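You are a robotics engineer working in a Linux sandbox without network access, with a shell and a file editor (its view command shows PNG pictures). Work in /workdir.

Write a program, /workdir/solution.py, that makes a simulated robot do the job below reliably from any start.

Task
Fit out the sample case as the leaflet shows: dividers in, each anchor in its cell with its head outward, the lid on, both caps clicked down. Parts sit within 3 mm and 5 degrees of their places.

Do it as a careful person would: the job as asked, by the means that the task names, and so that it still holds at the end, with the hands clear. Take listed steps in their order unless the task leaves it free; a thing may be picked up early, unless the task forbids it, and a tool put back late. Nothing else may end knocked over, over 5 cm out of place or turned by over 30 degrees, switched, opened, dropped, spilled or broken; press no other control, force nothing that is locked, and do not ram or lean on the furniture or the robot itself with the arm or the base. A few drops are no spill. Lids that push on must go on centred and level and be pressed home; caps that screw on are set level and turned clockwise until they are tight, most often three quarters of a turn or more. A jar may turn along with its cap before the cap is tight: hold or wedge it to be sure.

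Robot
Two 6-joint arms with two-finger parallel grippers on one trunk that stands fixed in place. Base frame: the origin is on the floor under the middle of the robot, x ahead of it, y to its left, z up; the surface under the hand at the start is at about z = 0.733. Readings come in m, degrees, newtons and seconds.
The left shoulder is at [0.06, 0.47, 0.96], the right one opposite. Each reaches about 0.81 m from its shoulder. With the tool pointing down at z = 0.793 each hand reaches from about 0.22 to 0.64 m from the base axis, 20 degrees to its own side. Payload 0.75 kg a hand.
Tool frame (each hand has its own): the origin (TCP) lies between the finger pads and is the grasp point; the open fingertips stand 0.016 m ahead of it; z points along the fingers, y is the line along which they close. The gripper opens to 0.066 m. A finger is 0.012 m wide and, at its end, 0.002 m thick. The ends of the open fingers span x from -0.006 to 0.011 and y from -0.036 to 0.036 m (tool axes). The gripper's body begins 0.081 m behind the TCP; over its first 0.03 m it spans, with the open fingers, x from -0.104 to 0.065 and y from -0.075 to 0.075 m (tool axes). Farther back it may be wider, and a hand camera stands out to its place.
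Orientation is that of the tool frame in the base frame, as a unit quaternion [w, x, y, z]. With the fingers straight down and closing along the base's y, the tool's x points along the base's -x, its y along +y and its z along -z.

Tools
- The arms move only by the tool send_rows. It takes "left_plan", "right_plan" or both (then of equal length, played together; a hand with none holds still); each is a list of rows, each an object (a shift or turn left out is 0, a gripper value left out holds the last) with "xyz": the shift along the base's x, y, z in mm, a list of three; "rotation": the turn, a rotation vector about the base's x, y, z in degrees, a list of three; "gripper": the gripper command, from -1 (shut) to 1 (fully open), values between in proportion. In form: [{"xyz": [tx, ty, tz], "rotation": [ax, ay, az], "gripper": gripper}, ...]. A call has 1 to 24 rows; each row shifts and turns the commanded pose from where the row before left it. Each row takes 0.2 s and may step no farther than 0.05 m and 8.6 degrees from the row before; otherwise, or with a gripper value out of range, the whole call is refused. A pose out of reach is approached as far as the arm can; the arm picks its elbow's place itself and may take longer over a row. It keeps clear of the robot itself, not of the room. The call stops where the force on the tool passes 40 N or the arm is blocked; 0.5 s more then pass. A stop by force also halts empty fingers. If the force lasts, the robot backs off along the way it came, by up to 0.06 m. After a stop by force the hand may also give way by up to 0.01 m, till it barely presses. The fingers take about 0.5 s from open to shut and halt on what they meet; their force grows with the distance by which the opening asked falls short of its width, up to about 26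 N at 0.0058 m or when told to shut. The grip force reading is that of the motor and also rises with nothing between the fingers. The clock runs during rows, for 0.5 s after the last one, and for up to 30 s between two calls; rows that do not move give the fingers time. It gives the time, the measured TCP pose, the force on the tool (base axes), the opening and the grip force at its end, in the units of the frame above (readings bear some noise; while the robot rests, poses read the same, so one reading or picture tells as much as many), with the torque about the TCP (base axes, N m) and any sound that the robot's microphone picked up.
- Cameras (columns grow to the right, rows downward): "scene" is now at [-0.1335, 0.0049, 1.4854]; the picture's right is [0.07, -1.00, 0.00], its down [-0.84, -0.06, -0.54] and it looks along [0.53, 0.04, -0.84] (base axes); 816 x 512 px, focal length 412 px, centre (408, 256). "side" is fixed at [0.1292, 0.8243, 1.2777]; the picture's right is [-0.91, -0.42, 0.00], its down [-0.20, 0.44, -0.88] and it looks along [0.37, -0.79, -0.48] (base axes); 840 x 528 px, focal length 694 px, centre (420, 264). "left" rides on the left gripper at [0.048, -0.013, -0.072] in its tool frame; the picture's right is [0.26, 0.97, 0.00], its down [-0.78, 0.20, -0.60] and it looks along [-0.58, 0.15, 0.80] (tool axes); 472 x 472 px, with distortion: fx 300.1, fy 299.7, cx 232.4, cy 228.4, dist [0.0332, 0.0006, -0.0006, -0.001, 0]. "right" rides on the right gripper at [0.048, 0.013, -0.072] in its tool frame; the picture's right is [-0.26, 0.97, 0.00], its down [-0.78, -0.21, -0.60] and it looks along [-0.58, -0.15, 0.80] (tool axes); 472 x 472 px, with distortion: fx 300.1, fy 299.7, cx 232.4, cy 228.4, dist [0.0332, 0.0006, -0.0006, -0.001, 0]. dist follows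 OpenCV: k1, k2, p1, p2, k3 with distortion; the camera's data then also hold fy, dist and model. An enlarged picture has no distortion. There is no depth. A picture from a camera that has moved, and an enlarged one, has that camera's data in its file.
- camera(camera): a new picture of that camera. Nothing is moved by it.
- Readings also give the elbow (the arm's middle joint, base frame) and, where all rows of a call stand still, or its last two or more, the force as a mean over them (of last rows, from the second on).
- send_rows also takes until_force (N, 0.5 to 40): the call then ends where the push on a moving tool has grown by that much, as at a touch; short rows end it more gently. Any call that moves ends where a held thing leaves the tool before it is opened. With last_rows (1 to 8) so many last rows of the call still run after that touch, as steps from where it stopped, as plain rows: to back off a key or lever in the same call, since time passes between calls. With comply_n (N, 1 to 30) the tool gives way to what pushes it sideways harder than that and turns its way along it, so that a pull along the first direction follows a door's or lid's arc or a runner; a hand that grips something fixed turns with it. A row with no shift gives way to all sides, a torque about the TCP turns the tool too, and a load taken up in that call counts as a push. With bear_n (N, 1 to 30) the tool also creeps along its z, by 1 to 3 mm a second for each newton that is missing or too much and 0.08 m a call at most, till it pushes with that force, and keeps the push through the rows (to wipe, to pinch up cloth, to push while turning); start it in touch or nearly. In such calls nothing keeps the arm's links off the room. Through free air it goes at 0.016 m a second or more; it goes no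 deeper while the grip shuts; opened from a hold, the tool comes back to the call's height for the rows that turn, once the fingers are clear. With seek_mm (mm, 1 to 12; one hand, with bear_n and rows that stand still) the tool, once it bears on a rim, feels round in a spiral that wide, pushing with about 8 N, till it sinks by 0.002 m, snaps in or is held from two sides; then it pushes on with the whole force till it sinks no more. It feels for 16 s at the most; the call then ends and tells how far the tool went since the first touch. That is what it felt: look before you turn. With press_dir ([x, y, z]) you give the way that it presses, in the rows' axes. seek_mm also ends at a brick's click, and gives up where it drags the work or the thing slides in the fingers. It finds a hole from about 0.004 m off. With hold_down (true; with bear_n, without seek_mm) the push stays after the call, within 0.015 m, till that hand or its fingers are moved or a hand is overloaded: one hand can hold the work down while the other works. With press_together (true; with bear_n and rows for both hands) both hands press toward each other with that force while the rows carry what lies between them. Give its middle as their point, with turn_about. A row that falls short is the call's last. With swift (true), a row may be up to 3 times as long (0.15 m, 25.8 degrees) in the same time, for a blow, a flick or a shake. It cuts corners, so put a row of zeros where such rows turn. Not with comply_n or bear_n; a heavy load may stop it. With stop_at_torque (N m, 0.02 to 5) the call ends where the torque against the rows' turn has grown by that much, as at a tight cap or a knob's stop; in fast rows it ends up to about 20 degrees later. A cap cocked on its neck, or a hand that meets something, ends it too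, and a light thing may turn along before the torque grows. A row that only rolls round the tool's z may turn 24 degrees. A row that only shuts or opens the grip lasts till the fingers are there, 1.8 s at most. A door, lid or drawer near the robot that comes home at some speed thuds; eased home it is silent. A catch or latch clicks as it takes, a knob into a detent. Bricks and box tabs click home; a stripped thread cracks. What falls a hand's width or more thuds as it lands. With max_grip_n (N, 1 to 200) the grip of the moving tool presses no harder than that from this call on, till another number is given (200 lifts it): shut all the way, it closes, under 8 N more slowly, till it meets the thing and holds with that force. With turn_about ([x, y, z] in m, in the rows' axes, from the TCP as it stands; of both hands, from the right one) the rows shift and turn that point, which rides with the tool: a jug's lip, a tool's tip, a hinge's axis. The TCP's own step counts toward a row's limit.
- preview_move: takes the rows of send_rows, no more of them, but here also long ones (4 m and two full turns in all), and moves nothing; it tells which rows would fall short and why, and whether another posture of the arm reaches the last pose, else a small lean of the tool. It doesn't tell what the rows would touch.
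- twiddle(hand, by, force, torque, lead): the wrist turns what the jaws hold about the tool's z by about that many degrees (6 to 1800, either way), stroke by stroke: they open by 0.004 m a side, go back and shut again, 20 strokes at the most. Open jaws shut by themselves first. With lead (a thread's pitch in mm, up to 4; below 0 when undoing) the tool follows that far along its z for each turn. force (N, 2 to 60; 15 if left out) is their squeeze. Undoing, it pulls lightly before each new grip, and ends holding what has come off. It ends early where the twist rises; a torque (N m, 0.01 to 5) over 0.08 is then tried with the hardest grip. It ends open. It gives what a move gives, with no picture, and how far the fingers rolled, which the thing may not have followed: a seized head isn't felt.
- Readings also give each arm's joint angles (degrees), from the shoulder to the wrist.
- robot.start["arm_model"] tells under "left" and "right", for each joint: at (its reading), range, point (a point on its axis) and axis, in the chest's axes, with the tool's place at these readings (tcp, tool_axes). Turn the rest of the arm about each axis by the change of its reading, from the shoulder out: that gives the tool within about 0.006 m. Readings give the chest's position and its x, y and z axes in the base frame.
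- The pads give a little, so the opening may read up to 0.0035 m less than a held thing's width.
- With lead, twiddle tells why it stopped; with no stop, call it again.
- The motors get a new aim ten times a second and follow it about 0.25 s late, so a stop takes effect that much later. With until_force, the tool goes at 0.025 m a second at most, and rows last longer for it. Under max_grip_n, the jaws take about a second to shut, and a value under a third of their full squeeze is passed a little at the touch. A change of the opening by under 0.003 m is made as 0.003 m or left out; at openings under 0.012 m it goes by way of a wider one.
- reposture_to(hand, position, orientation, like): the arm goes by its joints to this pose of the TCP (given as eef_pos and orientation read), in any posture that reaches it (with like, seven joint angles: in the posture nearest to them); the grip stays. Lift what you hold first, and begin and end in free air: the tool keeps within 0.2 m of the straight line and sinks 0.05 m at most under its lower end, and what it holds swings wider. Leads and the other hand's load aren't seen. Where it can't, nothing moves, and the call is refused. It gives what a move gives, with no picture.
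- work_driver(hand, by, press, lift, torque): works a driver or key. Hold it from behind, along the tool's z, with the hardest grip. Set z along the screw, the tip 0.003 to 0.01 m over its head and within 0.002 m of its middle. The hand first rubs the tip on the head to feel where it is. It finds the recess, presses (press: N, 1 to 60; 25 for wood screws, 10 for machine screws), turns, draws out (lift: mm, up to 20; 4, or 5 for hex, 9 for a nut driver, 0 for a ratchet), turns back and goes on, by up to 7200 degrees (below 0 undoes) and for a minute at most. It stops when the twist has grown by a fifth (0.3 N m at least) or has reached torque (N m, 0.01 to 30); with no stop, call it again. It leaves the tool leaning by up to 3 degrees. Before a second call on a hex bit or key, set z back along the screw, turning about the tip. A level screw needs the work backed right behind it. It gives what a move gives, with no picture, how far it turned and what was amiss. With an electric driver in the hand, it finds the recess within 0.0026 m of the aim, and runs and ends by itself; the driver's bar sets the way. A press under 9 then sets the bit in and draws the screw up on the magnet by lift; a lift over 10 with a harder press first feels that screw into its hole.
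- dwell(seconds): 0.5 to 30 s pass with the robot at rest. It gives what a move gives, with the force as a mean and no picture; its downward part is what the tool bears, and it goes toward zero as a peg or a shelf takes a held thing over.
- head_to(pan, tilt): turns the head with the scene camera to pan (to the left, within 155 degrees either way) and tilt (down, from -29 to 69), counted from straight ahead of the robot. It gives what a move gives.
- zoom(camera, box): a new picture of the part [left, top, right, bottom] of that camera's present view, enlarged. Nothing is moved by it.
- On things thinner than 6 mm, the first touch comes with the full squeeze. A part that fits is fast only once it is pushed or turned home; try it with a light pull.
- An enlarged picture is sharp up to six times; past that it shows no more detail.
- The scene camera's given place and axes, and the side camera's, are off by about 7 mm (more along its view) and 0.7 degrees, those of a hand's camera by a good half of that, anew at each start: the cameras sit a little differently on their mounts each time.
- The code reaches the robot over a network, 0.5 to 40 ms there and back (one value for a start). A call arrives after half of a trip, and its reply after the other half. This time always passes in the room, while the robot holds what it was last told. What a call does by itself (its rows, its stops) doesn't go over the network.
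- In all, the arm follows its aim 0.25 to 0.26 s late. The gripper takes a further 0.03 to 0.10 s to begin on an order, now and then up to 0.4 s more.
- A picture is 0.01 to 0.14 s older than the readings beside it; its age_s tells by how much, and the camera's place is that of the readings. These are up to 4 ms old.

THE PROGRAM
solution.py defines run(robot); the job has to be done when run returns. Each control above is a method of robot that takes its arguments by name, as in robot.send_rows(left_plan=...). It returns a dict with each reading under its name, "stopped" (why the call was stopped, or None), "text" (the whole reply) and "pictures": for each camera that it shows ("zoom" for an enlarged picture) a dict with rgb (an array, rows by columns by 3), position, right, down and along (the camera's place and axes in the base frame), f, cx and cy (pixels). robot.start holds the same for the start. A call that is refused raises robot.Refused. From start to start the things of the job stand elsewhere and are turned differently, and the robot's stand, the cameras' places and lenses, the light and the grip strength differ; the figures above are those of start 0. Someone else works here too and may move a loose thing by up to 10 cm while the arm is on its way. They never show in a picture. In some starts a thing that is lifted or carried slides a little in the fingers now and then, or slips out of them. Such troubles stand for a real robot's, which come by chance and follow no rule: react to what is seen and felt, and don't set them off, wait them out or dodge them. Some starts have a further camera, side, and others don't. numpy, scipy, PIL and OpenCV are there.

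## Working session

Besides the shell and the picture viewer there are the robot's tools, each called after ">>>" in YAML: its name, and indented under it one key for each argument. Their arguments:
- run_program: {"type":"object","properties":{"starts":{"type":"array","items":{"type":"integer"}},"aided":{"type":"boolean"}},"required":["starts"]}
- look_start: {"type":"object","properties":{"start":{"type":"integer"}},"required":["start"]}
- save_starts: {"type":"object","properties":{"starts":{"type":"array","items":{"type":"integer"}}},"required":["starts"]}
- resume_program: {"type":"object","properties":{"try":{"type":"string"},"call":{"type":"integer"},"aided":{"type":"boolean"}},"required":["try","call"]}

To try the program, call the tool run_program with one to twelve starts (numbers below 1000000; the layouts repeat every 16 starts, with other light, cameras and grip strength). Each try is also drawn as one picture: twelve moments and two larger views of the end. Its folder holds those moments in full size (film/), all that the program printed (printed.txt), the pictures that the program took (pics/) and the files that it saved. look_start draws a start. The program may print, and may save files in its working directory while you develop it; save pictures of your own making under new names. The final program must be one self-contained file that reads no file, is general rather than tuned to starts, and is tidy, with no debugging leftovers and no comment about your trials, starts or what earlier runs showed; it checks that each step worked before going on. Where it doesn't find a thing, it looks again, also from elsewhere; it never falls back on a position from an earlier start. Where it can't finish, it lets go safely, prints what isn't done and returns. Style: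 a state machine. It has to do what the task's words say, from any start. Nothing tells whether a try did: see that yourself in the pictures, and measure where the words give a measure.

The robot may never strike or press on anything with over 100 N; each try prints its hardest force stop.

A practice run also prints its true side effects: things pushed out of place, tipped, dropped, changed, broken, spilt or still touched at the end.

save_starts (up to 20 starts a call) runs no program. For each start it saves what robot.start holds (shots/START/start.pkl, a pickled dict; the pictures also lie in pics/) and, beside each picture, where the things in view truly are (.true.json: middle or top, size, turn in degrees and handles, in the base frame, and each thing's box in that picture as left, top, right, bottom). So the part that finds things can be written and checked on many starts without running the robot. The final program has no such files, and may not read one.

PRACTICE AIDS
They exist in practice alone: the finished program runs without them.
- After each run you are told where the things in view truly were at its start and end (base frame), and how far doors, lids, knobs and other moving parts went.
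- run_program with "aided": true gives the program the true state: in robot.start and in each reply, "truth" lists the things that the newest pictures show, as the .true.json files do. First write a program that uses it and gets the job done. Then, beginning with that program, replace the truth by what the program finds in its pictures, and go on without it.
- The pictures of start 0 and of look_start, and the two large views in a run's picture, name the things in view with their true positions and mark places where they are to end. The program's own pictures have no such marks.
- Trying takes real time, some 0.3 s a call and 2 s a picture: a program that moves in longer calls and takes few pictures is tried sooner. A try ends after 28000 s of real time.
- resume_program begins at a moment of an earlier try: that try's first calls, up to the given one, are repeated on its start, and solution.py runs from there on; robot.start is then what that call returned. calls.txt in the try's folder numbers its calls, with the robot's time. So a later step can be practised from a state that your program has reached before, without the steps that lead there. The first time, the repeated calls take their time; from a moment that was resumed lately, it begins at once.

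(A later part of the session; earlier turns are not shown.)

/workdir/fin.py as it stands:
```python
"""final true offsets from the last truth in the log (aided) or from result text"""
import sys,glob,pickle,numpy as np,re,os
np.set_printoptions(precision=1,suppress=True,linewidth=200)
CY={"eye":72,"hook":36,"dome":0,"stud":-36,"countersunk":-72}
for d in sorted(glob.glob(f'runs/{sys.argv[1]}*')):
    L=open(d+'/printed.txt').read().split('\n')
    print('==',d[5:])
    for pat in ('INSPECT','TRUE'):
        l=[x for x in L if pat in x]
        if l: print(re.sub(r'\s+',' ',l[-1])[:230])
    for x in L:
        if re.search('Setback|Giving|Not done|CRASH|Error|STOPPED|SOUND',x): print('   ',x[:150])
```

>>> run_program:
  starts: [312,313,314,315,316,317,318,319,320,321,322,323]
  aided: true

```text
start 312: the program ran to its end; ended at 1580 s after 1073 calls; force stops 0; side effects: none; picture: runs/068_start312/film.png
truly, at the start (base frame, m): wooden sample case middle [0.515, 0.044, 0.759], turned -102.0 degrees; red cross divider middle [0.281, -0.273, 0.758], turned -92.0 degrees; white long divider middle [0.307, -0.274, 0.758], turned -92.0 degrees; white long divider middle [0.333, -0.275, 0.758], turned -92.0 degrees; white long divider middle [0.359, -0.276, 0.758], turned -92.0 degrees; white long divider middle [0.385, -0.277, 0.758], turned -92.0 degrees; gold countersunk anchor middle [0.483, 0.467, 0.744], turned 77.0 degrees; gold stud anchor middle [0.356, 0.262, 0.744], turned 82.0 degrees; gold dome anchor middle [0.567, 0.452, 0.744], turned -105.0 degrees; gold hook anchor middle [0.406, 0.3, 0.745], turned 89.0 degrees; gold eye anchor middle [0.317, 0.439, 0.745], turned 93.0 degrees; silver countersunk anchor middle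 [0.374, 0.473, 0.744], turned -86.0 degrees; silver stud anchor middle [0.594, 0.284, 0.744], turned 80.0 degrees; silver dome anchor middle [0.306, 0.299, 0.744], turned -90.0 degrees; silver hook anchor middle [0.501, 0.309, 0.745], turned -74.0 degrees; silver eye anchor middle [0.421, 0.431, 0.745], turned 91.0 degrees
truly, at the end (base frame, m): wooden sample case middle [0.349, 0.032, 0.759], turned -91.0 degrees; red cross divider middle [0.349, 0.032, 0.755], turned 179.0 degrees; white long divider middle [0.294, 0.034, 0.755], turned -91.0 degrees; white long divider middle [0.331, 0.033, 0.755], turned -91.0 degrees; white long divider middle [0.366, 0.031, 0.755], turned -91.0 degrees; white long divider middle [0.402, 0.031, 0.755], turned -91.0 degrees; gold countersunk anchor middle [0.278, 0.089, 0.75], turned 82.0 degrees; gold stud anchor middle [0.313, 0.088, 0.751], turned 28.0 degrees; gold dome anchor middle [0.349, 0.086, 0.751], turned 11.0 degrees; gold hook anchor middle [0.386, 0.087, 0.751], turned -1.0 degrees; gold eye anchor middle [0.421, 0.085, 0.752], turned 72.0 degrees; silver countersunk anchor middle [0.275, -0.022, 0.75], turned -91.0 degrees; silver stud anchor middle [0.31, -0.023, 0.751], turned -71.0 degrees; silver dome anchor middle [0.347, -0.024, 0.751], turned -98.0 degrees; silver hook anchor middle [0.383, -0.024, 0.751], turned 179.0 degrees; silver eye anchor middle [0.419, -0.026, 0.752], turned -86.0 degrees

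start 313: the program ran to its end; ended at 1756 s after 1255 calls; force stops 0; side effects: none; picture: runs/068_start313/film.png
truly, at the start (base frame, m): wooden sample case middle [0.464, 0.019, 0.753], turned -87.0 degrees; red cross divider middle [0.295, -0.313, 0.752], turned -91.0 degrees; white long divider middle [0.321, -0.313, 0.752], turned -91.0 degrees; white long divider middle [0.347, -0.314, 0.752], turned -91.0 degrees; white long divider middle [0.373, -0.314, 0.752], turned -91.0 degrees; white long divider middle [0.399, -0.314, 0.752], turned -91.0 degrees; gold countersunk anchor middle [0.588, 0.348, 0.738], turned 99.0 degrees; gold stud anchor middle [0.342, 0.225, 0.738], turned 96.0 degrees; gold dome anchor middle [0.655, 0.364, 0.739], turned -95.0 degrees; gold hook anchor middle [0.416, 0.243, 0.739], turned 97.0 degrees; gold eye anchor middle [0.339, 0.366, 0.739], turned 91.0 degrees; silver countersunk anchor middle [0.229, 0.305, 0.738], turned -90.0 degrees; silver stud anchor middle [0.6, 0.221, 0.738], turned 114.0 degrees; silver dome anchor middle [0.291, 0.202, 0.739], turned -81.0 degrees; silver hook anchor middle [0.472, 0.228, 0.739], turned -85.0 degrees; silver eye anchor middle [0.518, 0.294, 0.739], turned 97.0 degrees
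truly, at the end (base frame, m): wooden sample case middle [0.339, 0.029, 0.753], turned -88.0 degrees; red cross divider middle [0.339, 0.029, 0.749], turned -178.0 degrees; white long divider middle [0.285, 0.027, 0.749], turned -88.0 degrees; white long divider middle [0.321, 0.028, 0.749], turned -88.0 degrees; white long divider middle [0.357, 0.029, 0.749], turned -88.0 degrees; white long divider middle [0.393, 0.031, 0.749], turned -88.0 degrees; gold countersunk anchor middle [0.267, 0.082, 0.744], turned 167.0 degrees; gold stud anchor middle [0.299, 0.082, 0.745], turned 18.0 degrees; gold dome anchor middle [0.337, 0.084, 0.745], turned 9.0 degrees; gold hook anchor middle [0.373, 0.086, 0.745], turned 2.0 degrees; gold eye anchor middle [0.407, 0.087, 0.746], turned 26.0 degrees; silver countersunk anchor middle [0.271, 0.529, 0.738], turned 13.0 degrees; silver stud anchor middle [0.305, -0.028, 0.745], turned -5.0 degrees; silver dome anchor middle [0.341, -0.027, 0.745], turned -117.0 degrees; silver hook anchor middle [0.381, -0.024, 0.745], turned -179.0 degrees; silver eye anchor middle [0.416, -0.024, 0.746], turned -158.0 degrees

start 314: the program ran to its end; ended at 1634 s after 1162 calls; force stops 0; side effects: none; picture: runs/068_start314/film.png
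truly, at the start (base frame, m): wooden sample case middle [0.477, 0.011, 0.756], turned -97.0 degrees; red cross divider middle [0.252, -0.318, 0.754], turned -84.0 degrees; white long divider middle [0.278, -0.315, 0.754], turned -84.0 degrees; white long divider middle [0.304, -0.312, 0.754], turned -84.0 degrees; white long divider middle [0.329, -0.309, 0.754], turned -84.0 degrees; white long divider middle [0.355, -0.307, 0.754], turned -84.0 degrees; gold countersunk anchor middle [0.552, 0.37, 0.74], turned 97.0 degrees; gold stud anchor middle [0.297, 0.148, 0.741], turned 72.0 degrees; gold dome anchor middle [0.696, 0.27, 0.741], turned -76.0 degrees; gold hook anchor middle [0.47, 0.243, 0.742], turned 97.0 degrees; gold eye anchor middle [0.345, 0.419, 0.742], turned 80.0 degrees; silver countersunk anchor middle [0.444, 0.4, 0.74], turned -86.0 degrees; silver stud anchor middle [0.614, 0.208, 0.741], turned 62.0 degrees; silver dome anchor middle [0.332, 0.269, 0.741], turned -99.0 degrees; silver hook anchor middle [0.55, 0.207, 0.742], turned -98.0 degrees; silver eye anchor middle [0.494, 0.37, 0.742], turned 83.0 degrees
truly, at the end (base frame, m): wooden sample case middle [0.359, 0.03, 0.756], turned -87.0 degrees; red cross divider middle [0.359, 0.03, 0.751], turned 3.0 degrees; white long divider middle [0.305, 0.027, 0.751], turned -87.0 degrees; white long divider middle [0.341, 0.029, 0.751], turned -87.0 degrees; white long divider middle [0.377, 0.031, 0.751], turned -87.0 degrees; white long divider middle [0.413, 0.033, 0.751], turned -87.0 degrees; gold countersunk anchor middle [0.284, 0.083, 0.747], turned 64.0 degrees; gold stud anchor middle [0.318, 0.084, 0.747], turned 32.0 degrees; gold dome anchor middle [0.355, 0.086,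 0.747], turned 9.0 degrees; gold hook anchor middle [0.392, 0.087, 0.747], turned 3.0 degrees; gold eye anchor middle [0.429, 0.09, 0.748], turned 161.0 degrees; silver countersunk anchor middle [0.29, -0.029, 0.746], turned -87.0 degrees; silver stud anchor middle [0.327, -0.027, 0.747], turned -4.0 degrees; silver dome anchor middle [0.362, -0.025, 0.747], turned -80.0 degrees; silver hook anchor middle [0.398, -0.024, 0.748], turned -177.0 degrees; silver eye anchor middle [0.434, -0.021, 0.748], turned -91.0 degrees

start 315: the program ran to its end; ended at 1528 s after 1068 calls; force stops 0; side effects: none; picture: runs/068_start315/film.png
truly, at the start (base frame, m): wooden sample case middle [0.547, -0.031, 0.746], turned -91.0 degrees; red cross divider middle [0.345, -0.312, 0.745], turned -93.0 degrees; white long divider middle [0.371, -0.313, 0.745], turned -93.0 degrees; white long divider middle [0.397, -0.314, 0.745], turned -93.0 degrees; white long divider middle [0.423, -0.315, 0.745], turned -93.0 degrees; white long divider middle [0.449, -0.317, 0.745], turned -93.0 degrees; gold countersunk anchor middle [0.617, 0.301, 0.731], turned 89.0 degrees; gold stud anchor middle [0.479, 0.179, 0.731], turned 88.0 degrees; gold dome anchor middle [0.716, 0.284, 0.731], turned -96.0 degrees; gold hook anchor middle [0.547, 0.181, 0.732], turned 79.0 degrees; gold eye anchor middle [0.395, 0.332, 0.732], turned 88.0 degrees; silver countersunk anchor middle [0.477, 0.316, 0.731], turned -97.0 degrees; silver stud anchor middle [0.66, 0.188, 0.731], turned 97.0 degrees; silver dome anchor middle [0.403, 0.133, 0.731], turned -104.0 degrees; silver hook anchor middle [0.599, 0.173, 0.732], turned -93.0 degrees; silver eye anchor middle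 [0.552, 0.312, 0.732], turned 103.0 degrees
truly, at the end (base frame, m): wooden sample case middle [0.37, 0.041, 0.746], turned -90.0 degrees; red cross divider middle [0.37, 0.042, 0.742], turned 180.0 degrees; white long divider middle [0.316, 0.042, 0.742], turned -90.0 degrees; white long divider middle [0.352, 0.041, 0.742], turned -90.0 degrees; white long divider middle [0.389, 0.042, 0.742], turned -90.0 degrees; white long divider middle [0.425, 0.041, 0.742], turned -90.0 degrees; gold countersunk anchor middle [0.298, 0.097, 0.737], turned 83.0 degrees; gold stud anchor middle [0.335, 0.098, 0.738], turned 103.0 degrees; gold dome anchor middle [0.371, 0.097, 0.738], turned 7.0 degrees; gold hook anchor middle [0.406, 0.098, 0.738], turned 0.0 degrees; gold eye anchor middle [0.442, 0.098, 0.739], turned 104.0 degrees; silver countersunk anchor middle [0.299, -0.014, 0.737], turned -90.0 degrees; silver stud anchor middle [0.333, -0.015, 0.738], turned -5.0 degrees; silver dome anchor middle [0.37, -0.015, 0.738], turned -90.0 degrees; silver hook anchor middle [0.406, -0.013, 0.738], turned -178.0 degrees; silver eye anchor middle [0.443, -0.014, 0.739], turned -132.0 degrees

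start 316: the program ran to its end; ended at 1530 s after 1110 calls; force stops 0; side effects: none; picture: runs/068_start316/film.png
truly, at the start (base frame, m): wooden sample case middle [0.446, -0.032, 0.748], turned -92.0 degrees; red cross divider middle [0.282, -0.378, 0.746], turned -90.0 degrees; white long divider middle [0.308, -0.378, 0.746], turned -90.0 degrees; white long divider middle [0.334, -0.377, 0.746], turned -90.0 degrees; white long divider middle [0.36, -0.377, 0.746], turned -90.0 degrees; white long divider middle [0.386, -0.377, 0.746], turned -90.0 degrees; gold countersunk anchor middle [0.478, 0.313, 0.732], turned 92.0 degrees; gold stud anchor middle [0.319, 0.189, 0.733], turned 97.0 degrees; gold dome anchor middle [0.534, 0.353, 0.733], turned -102.0 degrees; gold hook anchor middle [0.392, 0.178, 0.734], turned 75.0 degrees; gold eye anchor middle [0.298, 0.319, 0.734], turned 99.0 degrees; silver countersunk anchor middle [0.377, 0.337, 0.732], turned -83.0 degrees; silver stud anchor middle [0.544, 0.231, 0.733], turned 94.0 degrees; silver dome anchor middle [0.251, 0.121, 0.733], turned -89.0 degrees; silver hook anchor middle [0.498, 0.196, 0.734], turned -86.0 degrees; silver eye anchor middle [0.423, 0.314, 0.734], turned 92.0 degrees
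truly, at the end (base frame, m): wooden sample case middle [0.355, 0.037, 0.748], turned -93.0 degrees; red cross divider middle [0.355, 0.037, 0.743], turned -3.0 degrees; white long divider middle [0.301, 0.039, 0.743], turned -93.0 degrees; white long divider middle [0.337, 0.038, 0.743], turned -93.0 degrees; white long divider middle [0.373, 0.036, 0.743], turned -93.0 degrees; white long divider middle [0.409, 0.034, 0.743], turned -93.0 degrees; gold countersunk anchor middle [0.286, 0.095, 0.739], turned 85.0 degrees; gold stud anchor middle [0.321, 0.093, 0.739], turned 114.0 degrees; gold dome anchor middle [0.358, 0.092, 0.739], turned 94.0 degrees; gold hook anchor middle [0.394, 0.091, 0.74], turned -2.0 degrees; gold eye anchor middle [0.429, 0.089, 0.74], turned 88.0 degrees; silver countersunk anchor middle [0.281, -0.015, 0.738], turned -93.0 degrees; silver stud anchor middle [0.316, -0.016, 0.739], turned -35.0 degrees; silver dome anchor middle [0.351, -0.018, 0.739], turned -26.0 degrees; silver hook anchor middle [0.388, -0.02, 0.74], turned 177.0 degrees; silver eye anchor middle [0.426, -0.022, 0.74], turned -153.0 degrees

start 317: the program ran to its end; ended at 1670 s after 1138 calls; force stops 0; side effects: none; picture: runs/068_start317/film.png
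truly, at the start (base frame, m): wooden sample case middle [0.598, 0.027, 0.757], turned -80.0 degrees; red cross divider middle [0.375, -0.292, 0.756], turned -87.0 degrees; white long divider middle [0.401, -0.29, 0.756], turned -87.0 degrees; white long divider middle [0.427, -0.289, 0.756], turned -87.0 degrees; white long divider middle [0.453, -0.288, 0.756], turned -87.0 degrees; white long divider middle [0.479, -0.287, 0.756], turned -87.0 degrees; gold countersunk anchor middle [0.584, 0.389, 0.742], turned 93.0 degrees; gold stud anchor middle [0.47, 0.274, 0.742], turned 91.0 degrees; gold dome anchor middle [0.701, 0.324, 0.742], turned -69.0 degrees; gold hook anchor middle [0.524, 0.27, 0.743], turned 96.0 degrees; gold eye anchor middle [0.386, 0.396, 0.743], turned 111.0 degrees; silver countersunk anchor middle [0.444, 0.391, 0.742], turned -89.0 degrees; silver stud anchor middle [0.625, 0.266, 0.742], turned 89.0 degrees; silver dome anchor middle [0.408, 0.208, 0.742], turned -77.0 degrees; silver hook anchor middle [0.573, 0.252, 0.743], turned -89.0 degrees; silver eye anchor middle [0.517, 0.396, 0.743], turned 81.0 degrees
truly, at the end (base frame, m): wooden sample case middle [0.371, 0.032, 0.757], turned -90.0 degrees; red cross divider middle [0.371, 0.032, 0.753], turned 0.0 degrees; white long divider middle [0.316, 0.032, 0.753], turned -90.0 degrees; white long divider middle [0.352, 0.032, 0.753], turned -90.0 degrees; white long divider middle [0.388, 0.032, 0.753], turned -90.0 degrees; white long divider middle [0.425, 0.031, 0.753], turned -90.0 degrees; gold countersunk anchor middle [0.299, 0.088, 0.748], turned 119.0 degrees; gold stud anchor middle [0.335, 0.087, 0.749], turned 90.0 degrees; gold dome anchor middle [0.371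, 0.086, 0.749], turned 6.0 degrees; gold hook anchor middle [0.407, 0.088, 0.749], turned 0.0 degrees; gold eye anchor middle [0.442, 0.087, 0.75], turned 60.0 degrees; silver countersunk anchor middle [0.299, -0.023, 0.748], turned -88.0 degrees; silver stud anchor middle [0.333, -0.023, 0.749], turned -5.0 degrees; silver dome anchor middle [0.37, -0.023, 0.749], turned -74.0 degrees; silver hook anchor middle [0.406, -0.023, 0.749], turned 180.0 degrees; silver eye anchor middle [0.443, -0.023, 0.75], turned -91.0 degrees

start 318: the program ran to its end; ended at 1648 s after 1129 calls; force stops 0; side effects: none; picture: runs/068_start318/film.png
truly, at the start (base frame, m): wooden sample case middle [0.452, 0.015, 0.764], turned -94.0 degrees; red cross divider middle [0.27, -0.268, 0.762], turned -91.0 degrees; white long divider middle [0.296, -0.268, 0.762], turned -91.0 degrees; white long divider middle [0.322, -0.268, 0.762], turned -91.0 degrees; white long divider middle [0.348, -0.269, 0.762], turned -91.0 degrees; white long divider middle [0.374, -0.269, 0.762], turned -91.0 degrees; gold countersunk anchor middle [0.52, 0.416, 0.748], turned 81.0 degrees; gold stud anchor middle [0.372, 0.239, 0.749], turned 90.0 degrees; gold dome anchor middle [0.605, 0.364, 0.749], turned -126.0 degrees; gold hook anchor middle [0.445, 0.233, 0.75], turned 76.0 degrees; gold eye anchor middle [0.313, 0.277, 0.75], turned 105.0 degrees; silver countersunk anchor middle [0.374, 0.384, 0.748], turned -93.0 degrees; silver stud anchor middle [0.617, 0.124, 0.749], turned 90.0 degrees; silver dome anchor middle [0.287, 0.124, 0.749], turned -106.0 degrees; silver hook anchor middle [0.516, 0.295, 0.75], turned -75.0 degrees; silver eye anchor middle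 [0.44, 0.39, 0.75], turned 92.0 degrees
truly, at the end (base frame, m): wooden sample case middle [0.353, 0.017, 0.764], turned -83.0 degrees; red cross divider middle [0.354, 0.017, 0.759], turned -173.0 degrees; white long divider middle [0.3, 0.01, 0.759], turned -83.0 degrees; white long divider middle [0.335, 0.014, 0.759], turned -83.0 degrees; white long divider middle [0.371, 0.019, 0.759], turned -83.0 degrees; white long divider middle [0.407, 0.024, 0.759], turned -83.0 degrees; gold countersunk anchor middle [0.276, 0.064, 0.755], turned 93.0 degrees; gold stud anchor middle [0.31, 0.068, 0.755], turned 31.0 degrees; gold dome anchor middle [0.347, 0.072, 0.755], turned 132.0 degrees; gold hook anchor middle [0.383, 0.076, 0.756], turned 7.0 degrees; gold eye anchor middle [0.418, 0.081, 0.756], turned 98.0 degrees; silver countersunk anchor middle [0.289, -0.046, 0.755], turned -83.0 degrees; silver stud anchor middle [0.325, -0.043, 0.755], turned 1.0 degrees; silver dome anchor middle [0.361, -0.038, 0.755], turned -144.0 degrees; silver hook anchor middle [0.395, -0.033, 0.756], turned -173.0 degrees; silver eye anchor middle [0.431, -0.03, 0.756], turned -77.0 degrees

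start 319: the program ran to its end; ended at 2227 s after 1541 calls; force stops 0; side effects: none; picture: runs/068_start319/film.png
truly, at the start (base frame, m): wooden sample case middle [0.478, 0.074, 0.753], turned 5.0 degrees; red cross divider middle [0.339, -0.258, 0.752], turned -55.0 degrees; white long divider middle [0.36, -0.243, 0.752], turned -55.0 degrees; white long divider middle [0.382, -0.228, 0.752], turned -55.0 degrees; white long divider middle [0.403, -0.213, 0.752], turned -55.0 degrees; white long divider middle [0.424, -0.198, 0.752], turned -55.0 degrees; gold countersunk anchor middle [0.48, 0.434, 0.738], turned 88.0 degrees; gold stud anchor middle [0.378, 0.315, 0.738], turned 102.0 degrees; gold dome anchor middle [0.639, 0.351, 0.739], turned -108.0 degrees; gold hook anchor middle [0.441, 0.252, 0.739], turned 94.0 degrees; gold eye anchor middle [0.254, 0.412, 0.739], turned 94.0 degrees; silver countersunk anchor middle [0.364, 0.441, 0.738], turned -96.0 degrees; silver stud anchor middle [0.56, 0.259, 0.738], turned 93.0 degrees; silver dome anchor middle [0.316, 0.293, 0.739], turned -72.0 degrees; silver hook anchor middle [0.487, 0.264, 0.739], turned -84.0 degrees; silver eye anchor middle [0.426, 0.438, 0.739], turned 99.0 degrees
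truly, at the end (base frame, m): wooden sample case middle [0.369, 0.045, 0.753], turned 25.0 degrees; red cross divider middle [0.369, 0.045, 0.749], turned -65.0 degrees; white long divider middle [0.392, -0.004, 0.749], turned 25.0 degrees; white long divider middle [0.377, 0.029, 0.749], turned 25.0 degrees; white long divider middle [0.362, 0.061, 0.749], turned 25.0 degrees; white long divider middle [0.346, 0.094, 0.749], turned 25.0 degrees; gold countersunk anchor middle [0.345, -0.045, 0.744], turned -35.0 degrees; gold stud anchor middle [0.334, -0.012, 0.745], turned -169.0 degrees; gold dome anchor middle [0.319, 0.02, 0.745], turned 178.0 degrees; gold hook anchor middle [0.305, 0.054, 0.745], turned 115.0 degrees; gold eye anchor middle [0.287, 0.085, 0.746], turned -156.0 degrees; silver countersunk anchor middle [0.449, 0.004, 0.744], turned 25.0 degrees; silver stud anchor middle [0.435, 0.036, 0.745], turned 25.0 degrees; silver dome anchor middle [0.419, 0.068, 0.745], turned 29.0 degrees; silver hook anchor middle [0.404, 0.101, 0.745], turned -65.0 degrees; silver eye anchor middle [0.389, 0.135, 0.746], turned -24.0 degrees

start 320: the program ran to its end; ended at 1707 s after 1206 calls; force stops 0; side effects: none; picture: runs/068_start320/film.png
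truly, at the start (base frame, m): wooden sample case middle [0.49, -0.068, 0.751], turned -92.0 degrees; red cross divider middle [0.301, -0.331, 0.75], turned -108.0 degrees; white long divider middle [0.326, -0.339, 0.75], turned -108.0 degrees; white long divider middle [0.35, -0.347, 0.75], turned -108.0 degrees; white long divider middle [0.375, -0.355, 0.75], turned -108.0 degrees; white long divider middle [0.4, -0.364, 0.75], turned -108.0 degrees; gold countersunk anchor middle [0.51, 0.313, 0.736], turned 81.0 degrees; gold stud anchor middle [0.335, 0.17, 0.736], turned 117.0 degrees; gold dome anchor middle [0.705, 0.206, 0.736], turned -52.0 degrees; gold hook anchor middle [0.431, 0.142, 0.737], turned 107.0 degrees; gold eye anchor middle [0.298, 0.288, 0.737], turned 82.0 degrees; silver countersunk anchor middle [0.401, 0.326, 0.736], turned -91.0 degrees; silver stud anchor middle [0.6, 0.149, 0.736], turned 95.0 degrees; silver dome anchor middle [0.299, 0.05, 0.736], turned -111.0 degrees; silver hook anchor middle [0.503, 0.166, 0.737], turned -87.0 degrees; silver eye anchor middle [0.45, 0.301, 0.737], turned 87.0 degrees
truly, at the end (base frame, m): wooden sample case middle [0.356, 0.037, 0.751], turned -92.0 degrees; red cross divider middle [0.356, 0.037, 0.747], turned 178.0 degrees; white long divider middle [0.301, 0.039, 0.747], turned -92.0 degrees; white long divider middle [0.337, 0.037, 0.747], turned -92.0 degrees; white long divider middle [0.373, 0.036, 0.747], turned -92.0 degrees; white long divider middle [0.41, 0.036, 0.747], turned -92.0 degrees; gold countersunk anchor middle [0.286, 0.094, 0.742], turned 129.0 degrees; gold stud anchor middle [0.321, 0.093, 0.743], turned 96.0 degrees; gold dome anchor middle [0.357,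 0.093, 0.743], turned 5.0 degrees; gold hook anchor middle [0.393, 0.091, 0.743], turned -1.0 degrees; gold eye anchor middle [0.429, 0.091, 0.744], turned 89.0 degrees; silver countersunk anchor middle [0.283, -0.016, 0.742], turned -91.0 degrees; silver stud anchor middle [0.318, -0.018, 0.743], turned -8.0 degrees; silver dome anchor middle [0.354, -0.019, 0.743], turned -91.0 degrees; silver hook anchor middle [0.39, -0.019, 0.743], turned 179.0 degrees; silver eye anchor middle [0.426, -0.021, 0.744], turned -92.0 degrees

start 321: the program ran to its end; ended at 1702 s after 1198 calls; force stops 0; side effects: none; picture: runs/068_start321/film.png
truly, at the start (base frame, m): wooden sample case middle [0.553, 0.057, 0.76], turned -91.0 degrees; red cross divider middle [0.34, -0.237, 0.758], turned -105.0 degrees; white long divider middle [0.365, -0.244, 0.758], turned -105.0 degrees; white long divider middle [0.39, -0.251, 0.758], turned -105.0 degrees; white long divider middle [0.415, -0.257, 0.758], turned -105.0 degrees; white long divider middle [0.44, -0.264, 0.758], turned -105.0 degrees; gold countersunk anchor middle [0.544, 0.451, 0.745], turned 94.0 degrees; gold stud anchor middle [0.404, 0.188, 0.745], turned 90.0 degrees; gold dome anchor middle [0.692, 0.426, 0.745], turned -109.0 degrees; gold hook anchor middle [0.481, 0.267, 0.746], turned 96.0 degrees; gold eye anchor middle [0.342, 0.422, 0.746], turned 122.0 degrees; silver countersunk anchor middle [0.422, 0.405, 0.745], turned -94.0 degrees; silver stud anchor middle [0.638, 0.288, 0.745], turned 106.0 degrees; silver dome anchor middle [0.341, 0.236, 0.745], turned -73.0 degrees; silver hook anchor middle [0.572, 0.309, 0.746], turned -93.0 degrees; silver eye anchor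 middle [0.486, 0.453, 0.746], turned 106.0 degrees
truly, at the end (base frame, m): wooden sample case middle [0.351, 0.031, 0.76], turned -91.0 degrees; red cross divider middle [0.351, 0.031, 0.755], turned 179.0 degrees; white long divider middle [0.296, 0.032, 0.755], turned -91.0 degrees; white long divider middle [0.332, 0.031, 0.755], turned -91.0 degrees; white long divider middle [0.368, 0.031, 0.755], turned -91.0 degrees; white long divider middle [0.405, 0.03, 0.755], turned -91.0 degrees; gold countersunk anchor middle [0.282, 0.088, 0.751], turned 161.0 degrees; gold stud anchor middle [0.314, 0.088, 0.751], turned 19.0 degrees; gold dome anchor middle [0.35, 0.086, 0.752], turned 5.0 degrees; gold hook anchor middle [0.388, 0.084, 0.752], turned -1.0 degrees; gold eye anchor middle [0.425, 0.085, 0.753], turned 134.0 degrees; silver countersunk anchor middle [0.277, -0.023, 0.751], turned -91.0 degrees; silver stud anchor middle [0.314, -0.024, 0.751], turned -8.0 degrees; silver dome anchor middle [0.35, -0.024, 0.752], turned -136.0 degrees; silver hook anchor middle [0.385, -0.025, 0.752], turned 179.0 degrees; silver eye anchor middle [0.421, -0.026, 0.753], turned -62.0 degrees

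start 322: the program ran to its end; ended at 1861 s after 1254 calls; force stops 0; side effects: none; picture: runs/068_start322/film.png
truly, at the start (base frame, m): wooden sample case middle [0.572, -0.122, 0.755], turned 11.0 degrees; red cross divider middle [0.324, -0.388, 0.753], turned -104.0 degrees; white long divider middle [0.349, -0.394, 0.753], turned -104.0 degrees; white long divider middle [0.374, -0.4, 0.753], turned -104.0 degrees; white long divider middle [0.4, -0.407, 0.753], turned -104.0 degrees; white long divider middle [0.425, -0.413, 0.753], turned -104.0 degrees; gold countersunk anchor middle [0.71, 0.149, 0.74], turned 82.0 degrees; gold stud anchor middle [0.467, 0.099, 0.74], turned 77.0 degrees; gold dome anchor middle [0.622, 0.296, 0.74], turned -80.0 degrees; gold hook anchor middle [0.537, 0.13, 0.741], turned 73.0 degrees; gold eye anchor middle [0.38, 0.29, 0.741], turned 79.0 degrees; silver countersunk anchor middle [0.476, 0.295, 0.74], turned -95.0 degrees; silver stud anchor middle [0.651, 0.12, 0.74], turned 91.0 degrees; silver dome anchor middle [0.394, 0.144, 0.74], turned -107.0 degrees; silver hook anchor middle [0.602, 0.132, 0.741], turned -97.0 degrees; silver eye anchor middle [0.53, 0.279, 0.741], turned 68.0 degrees
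truly, at the end (base frame, m): wooden sample case middle [0.365, 0.047, 0.755], turned 83.0 degrees; red cross divider middle [0.365, 0.047, 0.75], turned -7.0 degrees; white long divider middle [0.311, 0.053, 0.75], turned -97.0 degrees; white long divider middle [0.347, 0.049, 0.75], turned -97.0 degrees; white long divider middle [0.383, 0.045, 0.75], turned -97.0 degrees; white long divider middle [0.419, 0.041, 0.75], turned -97.0 degrees; gold countersunk anchor middle [0.429, -0.016, 0.746], turned -9.0 degrees; gold stud anchor middle [0.394, -0.012, 0.746], turned -97.0 degrees; gold dome anchor middle [0.358, -0.01, 0.747], turned -97.0 degrees; gold hook anchor middle [0.322, -0.003, 0.747], turned 173.0 degrees; gold eye anchor middle [0.287, 0.001, 0.748], turned -97.0 degrees; silver countersunk anchor middle [0.442, 0.093, 0.746], turned 83.0 degrees; silver stud anchor middle [0.407, 0.097, 0.746], turned 167.0 degrees; silver dome anchor middle [0.371, 0.101, 0.747], turned 82.0 degrees; silver hook anchor middle [0.336, 0.105, 0.747], turned -8.0 degrees; silver eye anchor middle [0.301, 0.11, 0.748], turned 99.0 degrees

start 323: the program ran to its end; ended at 492 s after 201 calls; force stops 0; side effects: none; picture: runs/068_start323/film.png
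truly, at the start (base frame, m): wooden sample case middle [0.385, -0.505, 0.749], turned -136.0 degrees; red cross divider middle [-0.006, -0.611, 0.748], turned -112.0 degrees; white long divider middle [0.018, -0.62, 0.748], turned -112.0 degrees; white long divider middle [0.042, -0.63, 0.748], turned -112.0 degrees; white long divider middle [0.066, -0.64, 0.748], turned -112.0 degrees; white long divider middle [0.09, -0.65, 0.748], turned -112.0 degrees; gold countersunk anchor middle [0.634, -0.218, 0.734], turned 46.0 degrees; gold stud anchor middle [0.404, -0.273, 0.734], turned 23.0 degrees; gold dome anchor middle [0.644, -0.413, 0.735], turned -145.0 degrees; gold hook anchor middle [0.509, -0.258, 0.735], turned 50.0 degrees; gold eye anchor middle [0.513, -0.086, 0.735], turned 47.0 degrees; silver countersunk anchor middle [0.532, -0.139, 0.734], turned -124.0 degrees; silver stud anchor middle [0.599, -0.377, 0.734], turned 49.0 degrees; silver dome anchor middle [0.364, -0.199, 0.735], turned -135.0 degrees; silver hook anchor middle [0.571, -0.32, 0.735], turned -121.0 degrees; silver eye anchor middle [0.588, -0.168, 0.735], turned 57.0 degrees
truly, at the end (base frame, m): wooden sample case middle [0.385, -0.505, 0.749], turned -136.0 degrees; red cross divider middle [-0.006, -0.611, 0.748], turned -112.0 degrees; white long divider middle [0.018, -0.62, 0.748], turned -112.0 degrees; white long divider middle [0.042, -0.63, 0.748], turned -112.0 degrees; white long divider middle [0.066, -0.64, 0.748], turned -112.0 degrees; white long divider middle [0.09, -0.65, 0.748], turned -112.0 degrees; gold countersunk anchor middle [0.634, -0.218, 0.734], turned 46.0 degrees; gold stud anchor middle [0.404, -0.273, 0.734], turned 23.0 degrees;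 gold dome anchor middle [0.644, -0.413, 0.735], turned -145.0 degrees; gold hook anchor middle [0.509, -0.258, 0.735], turned 50.0 degrees; gold eye anchor middle [0.513, -0.086, 0.735], turned 47.0 degrees; silver countersunk anchor middle [0.532, -0.139, 0.734], turned -124.0 degrees; silver stud anchor middle [0.599, -0.377, 0.734], turned 49.0 degrees; silver dome anchor middle [0.364, -0.199, 0.735], turned -135.0 degrees; silver hook anchor middle [0.571, -0.32, 0.735], turned -121.0 degrees; silver eye anchor middle [0.588, -0.168, 0.735], turned 57.0 degrees
```

```bash
cd /workdir && ./py fin.py 068 | grep -v SOUND | grep -v INSPECT | cut -c1-150 | uniq -c
```

```text
      1 == 068_start312
      1 1072 1566 TRUE x [ 0.8 -0.6 1.5 0.1 -0.3 1.8 0.4 0.6 0.2 -0.2] y [-0.9 0. -0.9 -1. 0. -1. -1. -1. -2. -1. ]
      1     Setback: the lid is not where it was.
      1 == 068_start313
      1 1242 1636 TRUE x [-0.5 -0.8 0.5 1.1 0. 0.6 -0.6 0.6 0.3] y [-2. -0. -0.1 -2.1 1.9 3.1 4.1 0. 0. ]
      1     Setback: the gold hook anchor has rolled on.
      2     Setback: the left hand does not come to rest at the silver countersunk anchor.
      1     Setback: the left hand is held back.
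      1     Setback: the left arm can't take the pose for the silver countersunk anchor.
      8     Setback: there is no place for the silver countersunk anchor.
      1     Giving up: could not set aside the silver countersunk anchor.
      1     Not done: silver countersunk anchor, lid, first cap, second cap, silver hook anchor (off its place).
      1 == 068_start314
      1 1161 1618 TRUE x [-1.2 -0.2 -0.6 -0.6 -1.4 -0.2 1. -0.4 -0.2 -0.2] y [ 1. -0.1 -1.1 -2.1 -0.1 0.2 0.1 0.1 1.1 0. ]
      1 == 068_start315
      1 1067 1514 TRUE x [-2. -2. -0.5 -1.5 -0.5 -0. -1. 0.5 0.5 -0.5] y [ 0. 0. 1. 1. 0. 1. 0. 0. -1. 1.]
      1 == 068_start316
      1 1109 1517 TRUE x [-0.8 -0.9 0.4 1.4 1.2 0.2 0.2 -0.3 -0.5 0.3] y [-0.8 0.1 0.1 -0.9 0.1 2. -0.1 -1.1 -0.2 0.8]
      1 == 068_start317
      1 1137 1656 TRUE x [ 0. -1. 1.5 0.5 -0.5 -0. 0. -0.5 -0.5 -0.5] y [-1. 0. 0. 0. 0. 0. -1. -1. -2. 0.]
      1     Setback: the case is not where it was.
      1 == 068_start318
      1 1128 1635 TRUE x [-0.6 0.1 0.2 -0.4 -0.5 1.1 -0.3 0.1 0.7 -0.8] y [ 0.3 1. 0.7 -0.5 1.3 -0.3 -0.4 1.2 0.9 0.8]
      1 == 068_start319
      1 1539 2211 TRUE x [-2.4 0.8 -0.4 -0.3 -4.3 1.1 0.4 -0.4 0.5 -0.3] y [-1.1 -0.8 -1.5 -0.9 0.6 1.1 -0. -0.3 -0. 1. ]
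      2     Setback: the left hand is held back.
      1     Setback: the left arm can't take the pose for the gold countersunk anchor.
      1     Setback: the left hand is held back.
      1     Setback: the left arm can't take the pose for the gold countersunk anchor.
      2     Setback: the left hand does not come to rest at the gold countersunk anchor.
      1     Setback: the second cap is not where it was.
      1 == 068_start320
      1 1205 1694 TRUE x [-1.5 -0.2 -0.5 0.8 1. 0.5 -0.2 0.6 0.8 0. ] y [-0.9 -0.9 -1. -0.9 0.1 -0. -0.1 -0. -0.1 0.9]
      1     Setback: the gold hook anchor has rolled on.
      1 == 068_start321
      1 1197 1689 TRUE x [-0.2 1.4 0.5 -0.8 -0.3 0.8 0.4 -0.5 0.2 -0.2] y [ 1. 0.1 -2. -2. 2. -1. -1. -0. -0. -1. ]
      1     Setback: the silver hook anchor has rolled on.
      1 == 068_start322
      1 1253 1848 TRUE x [-0.1 0.2 -1.9 0.5 0.8 -0.3 -1. -1.1 -0.7 -0.5] y [-0.2 0.6 0. 0. 0.8 -0.8 -0.1 0.6 0.4 1.2]
      1     Setback: the gold hook anchor is not where it was.
      1     Setback: the gold hook anchor has rolled on.
      1     Setback: the first cap is not where it was.
      1 == 068_start323
      4     Setback: the left camera does not see what it should.
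      1     Giving up: could not show the hands' cameras the case.
      1     Not done: cross divider, long divider 1, long divider 2, long divider 3, long divider 4, gold eye anchor, gold hook anchor, gold dome anchor, gold
```

View /workdir/runs/068_start323/film.png

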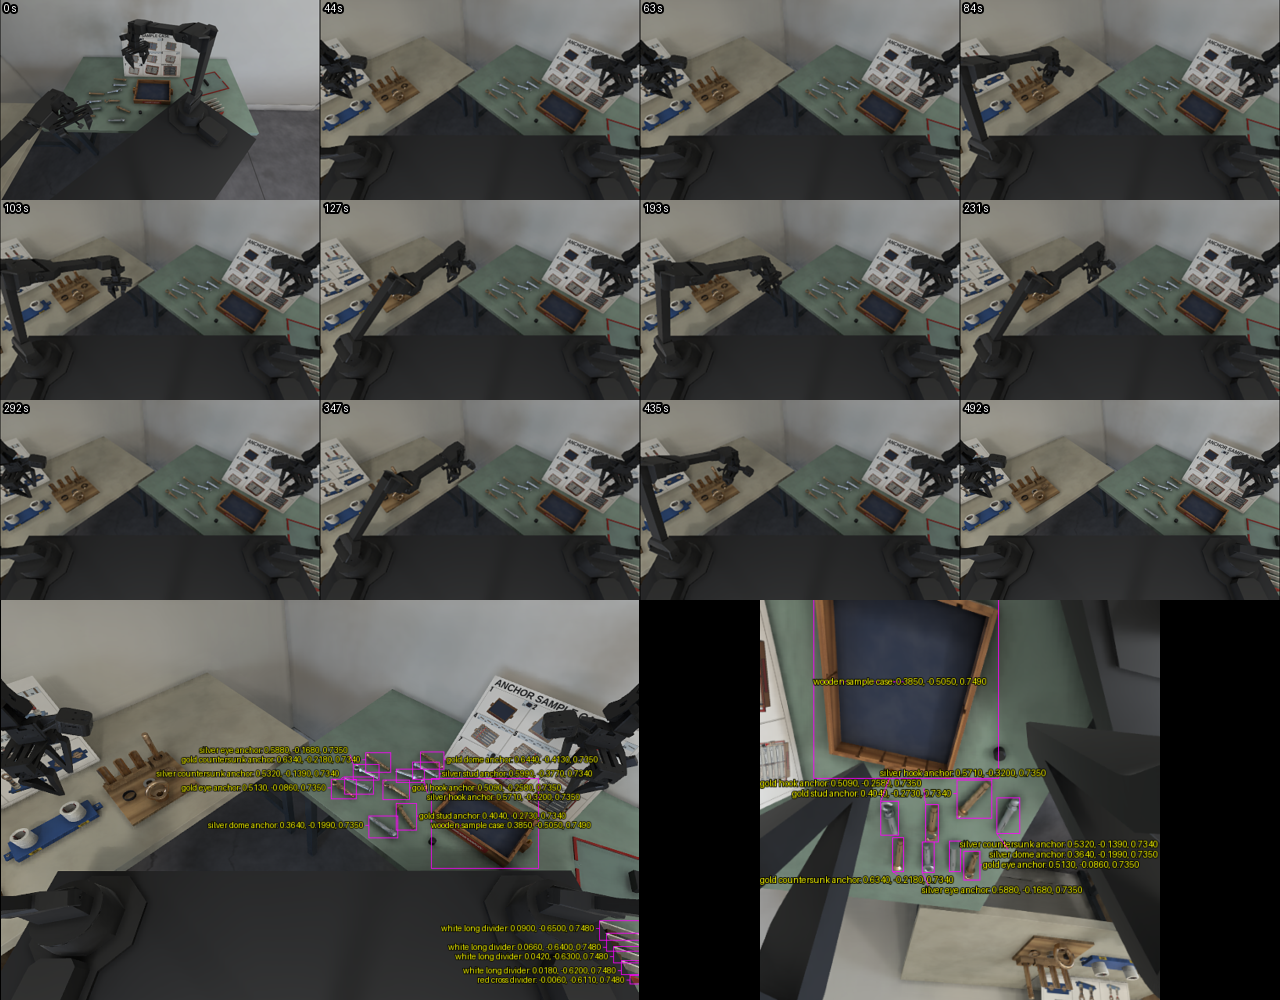

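```bash
cd /workdir && grep -n "SEAT \|ASIDE\|Setback\|LAID\|SLIDE\|ROLLED" runs/068_start313/printed.txt | cut -c1-170 | tail -32; echo; grep -n "ASIDE\|Setback\|LAID\|SLIDE\|ROLLED\|countersunk.*true\|SEAT .*counters" runs/068_start319/printed.txt | cut -c1-190 | tail -40
```

```text
300: 480  661 SEAT long divider 4 right [20. -0.] roll -0
328: 518  707 SEAT gold eye anchor left [-5.  0.] roll -0
363: 567  775 ASIDE gold hook anchor left [427. 236.  11.] [  5. -25.] [410. 260.  11.] roll 2
382: 592  816 LAID gold hook anchor [ -1.    3.9   5.8 -26.   -3.1   1.3]
383: 592  816 SEAT gold hook anchor left [ 5. -9.] roll -81
389:Setback: the gold hook anchor has rolled on.
395: 614  833 SEAT gold hook anchor left [5. 7.] roll -97
416: 645  881 SEAT gold dome anchor left [ 4. 30.] roll -0
440: 681  928 SEAT gold stud anchor left [4. 0.] roll -0
464: 716  975 SEAT gold countersunk anchor left [6. 0.] roll 0
487: 750 1021 SEAT silver eye anchor left [-22.   0.] roll 3
517: 793 1079 ASIDE silver hook anchor left [483. 222.  11.] [ -1. -20.] [480. 250.  11.] roll 1
538: 820 1121 LAID silver hook anchor [  1.    4.2   5.8 -28.1  -3.4   1.4]
539: 820 1121 SEAT silver hook anchor left [14. -7.] roll -83
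562: 853 1163 SEAT silver dome anchor left [-4.  0.] roll 0
582: 884 1203 SEAT silver stud anchor left [ 4. 30.] roll 0
629: 947 1309 SEAT silver countersunk anchor left [-11.  30.] roll -0
671:Setback: the left hand does not come to rest at the silver countersunk anchor.
677:1009 1378 SEAT silver countersunk anchor left [ 11. -30.] roll -0
744:Setback: the left hand does not come to rest at the silver countersunk anchor.
750:1113 1523 SEAT silver countersunk anchor left [-2. -0.] roll -30
761:Setback: the left hand is held back.
767:1144 1582 SEAT silver countersunk anchor left [-1. -0.] roll -30
774:Setback: the left arm can't take the pose for the silver countersunk anchor.
780:Setback: there is no place for the silver countersunk anchor.
784:Setback: there is no place for the silver countersunk anchor.
788:Setback: there is no place for the silver countersunk anchor.
792:Setback: there is no place for the silver countersunk anchor.
796:Setback: there is no place for the silver countersunk anchor.
800:Setback: there is no place for the silver countersunk anchor.
804:Setback: there is no place for the silver countersunk anchor.
808:Setback: there is no place for the silver countersunk anchor.

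37:  87  146 SLIDE right [-114.  -74.   33.] 11 [(468.0, 79.0, 5), (361.0, 50.0, 25)]
210: 344  461 ASIDE gold eye anchor left [243. 416.  11.] [  5. -10.] [290. 530.  11.] roll -1
231: 370  499 LAID gold eye anchor [ 0.3  0.2 -0.  -1.  -0.   0.1]
255: 406  550 ASIDE gold hook anchor left [430. 257.  11.] [ -0. -30.] [530. 520.  11.] roll 3
275: 431  587 LAID gold hook anchor [ -1.1   3.7   5.4 -37.   -3.1   1.1]
355: 549  751 SEAT gold countersunk anchor left [-3.  0.] roll -0
381:Setback: the left hand is held back.
387: 597  816 SEAT gold countersunk anchor left [ 1. -0.] roll -0
411:Setback: the left hand is held back.
417: 645  885 SEAT gold countersunk anchor left [ 1. -0.] roll -0
433:Setback: the left arm can't take the pose for the gold countersunk anchor.
439: 683  941 ASIDE gold countersunk anchor left [291. 513. 278.] [ 0. -1.] [340. 590.  10.] roll -1
449: 695  963 LAID gold countersunk anchor [-0.2 -0.5  0.  -0.1  0.  -2.1]
450: 695  963 SEAT gold countersunk anchor left [-3.  0.] roll 0
487:Setback: the left hand is held back.
493: 761 1044 SEAT gold countersunk anchor left [ 0. -0.] roll -0
505:Setback: the left arm can't take the pose for the gold countersunk anchor.
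511: 793 1092 ASIDE gold countersunk anchor left [290. 515. 277.] [ 0. -1.] [330. 590.  10.] roll -1
521: 805 1116 LAID gold countersunk anchor [-0.5 -0.8  0.  -0.2  0.  -3. ]
522: 805 1116 SEAT gold countersunk anchor left [-3.  0.] roll -0
576:Setback: the left hand does not come to rest at the gold countersunk anchor.
582: 893 1229 SEAT gold countersunk anchor left [-0. -0.] roll -0
628:Setback: the left hand does not come to rest at the gold countersunk anchor.
634: 971 1343 SEAT gold countersunk anchor left [-0. -0.] roll -1
667:1022 1424 SEATED gold countersunk anchor [ 0.4 -5.2  0.   0.4 -3.2  0. ] true [-5.5 -4.4  0.4] roll -0
694:1061 1480 ASIDE silver hook anchor left [478. 271.  11.] [ -1. -20.] [460. 290.  11.] roll 1
716:1088 1517 LAID silver hook anchor [  0.1   4.    5.6 -28.6  -3.2   1.3]
800:1213 1693 SEAT silver countersunk anchor left [12.  0.] roll 0
849:1286 1789 SEATED silver countersunk anchor [-0.5  0.6 -0.  -0.5  0.6 -0. ] true [0.6 0.6 0.4] roll 0
867:1326 1866 ROLLED gold eye anchor left 8 [-1.7  1.3] [0.7 0.8 0.9] -> [ 1.8 -0.3] [-2.4 -1.1 -0.1]
957:Setback: the second cap is not where it was.
```

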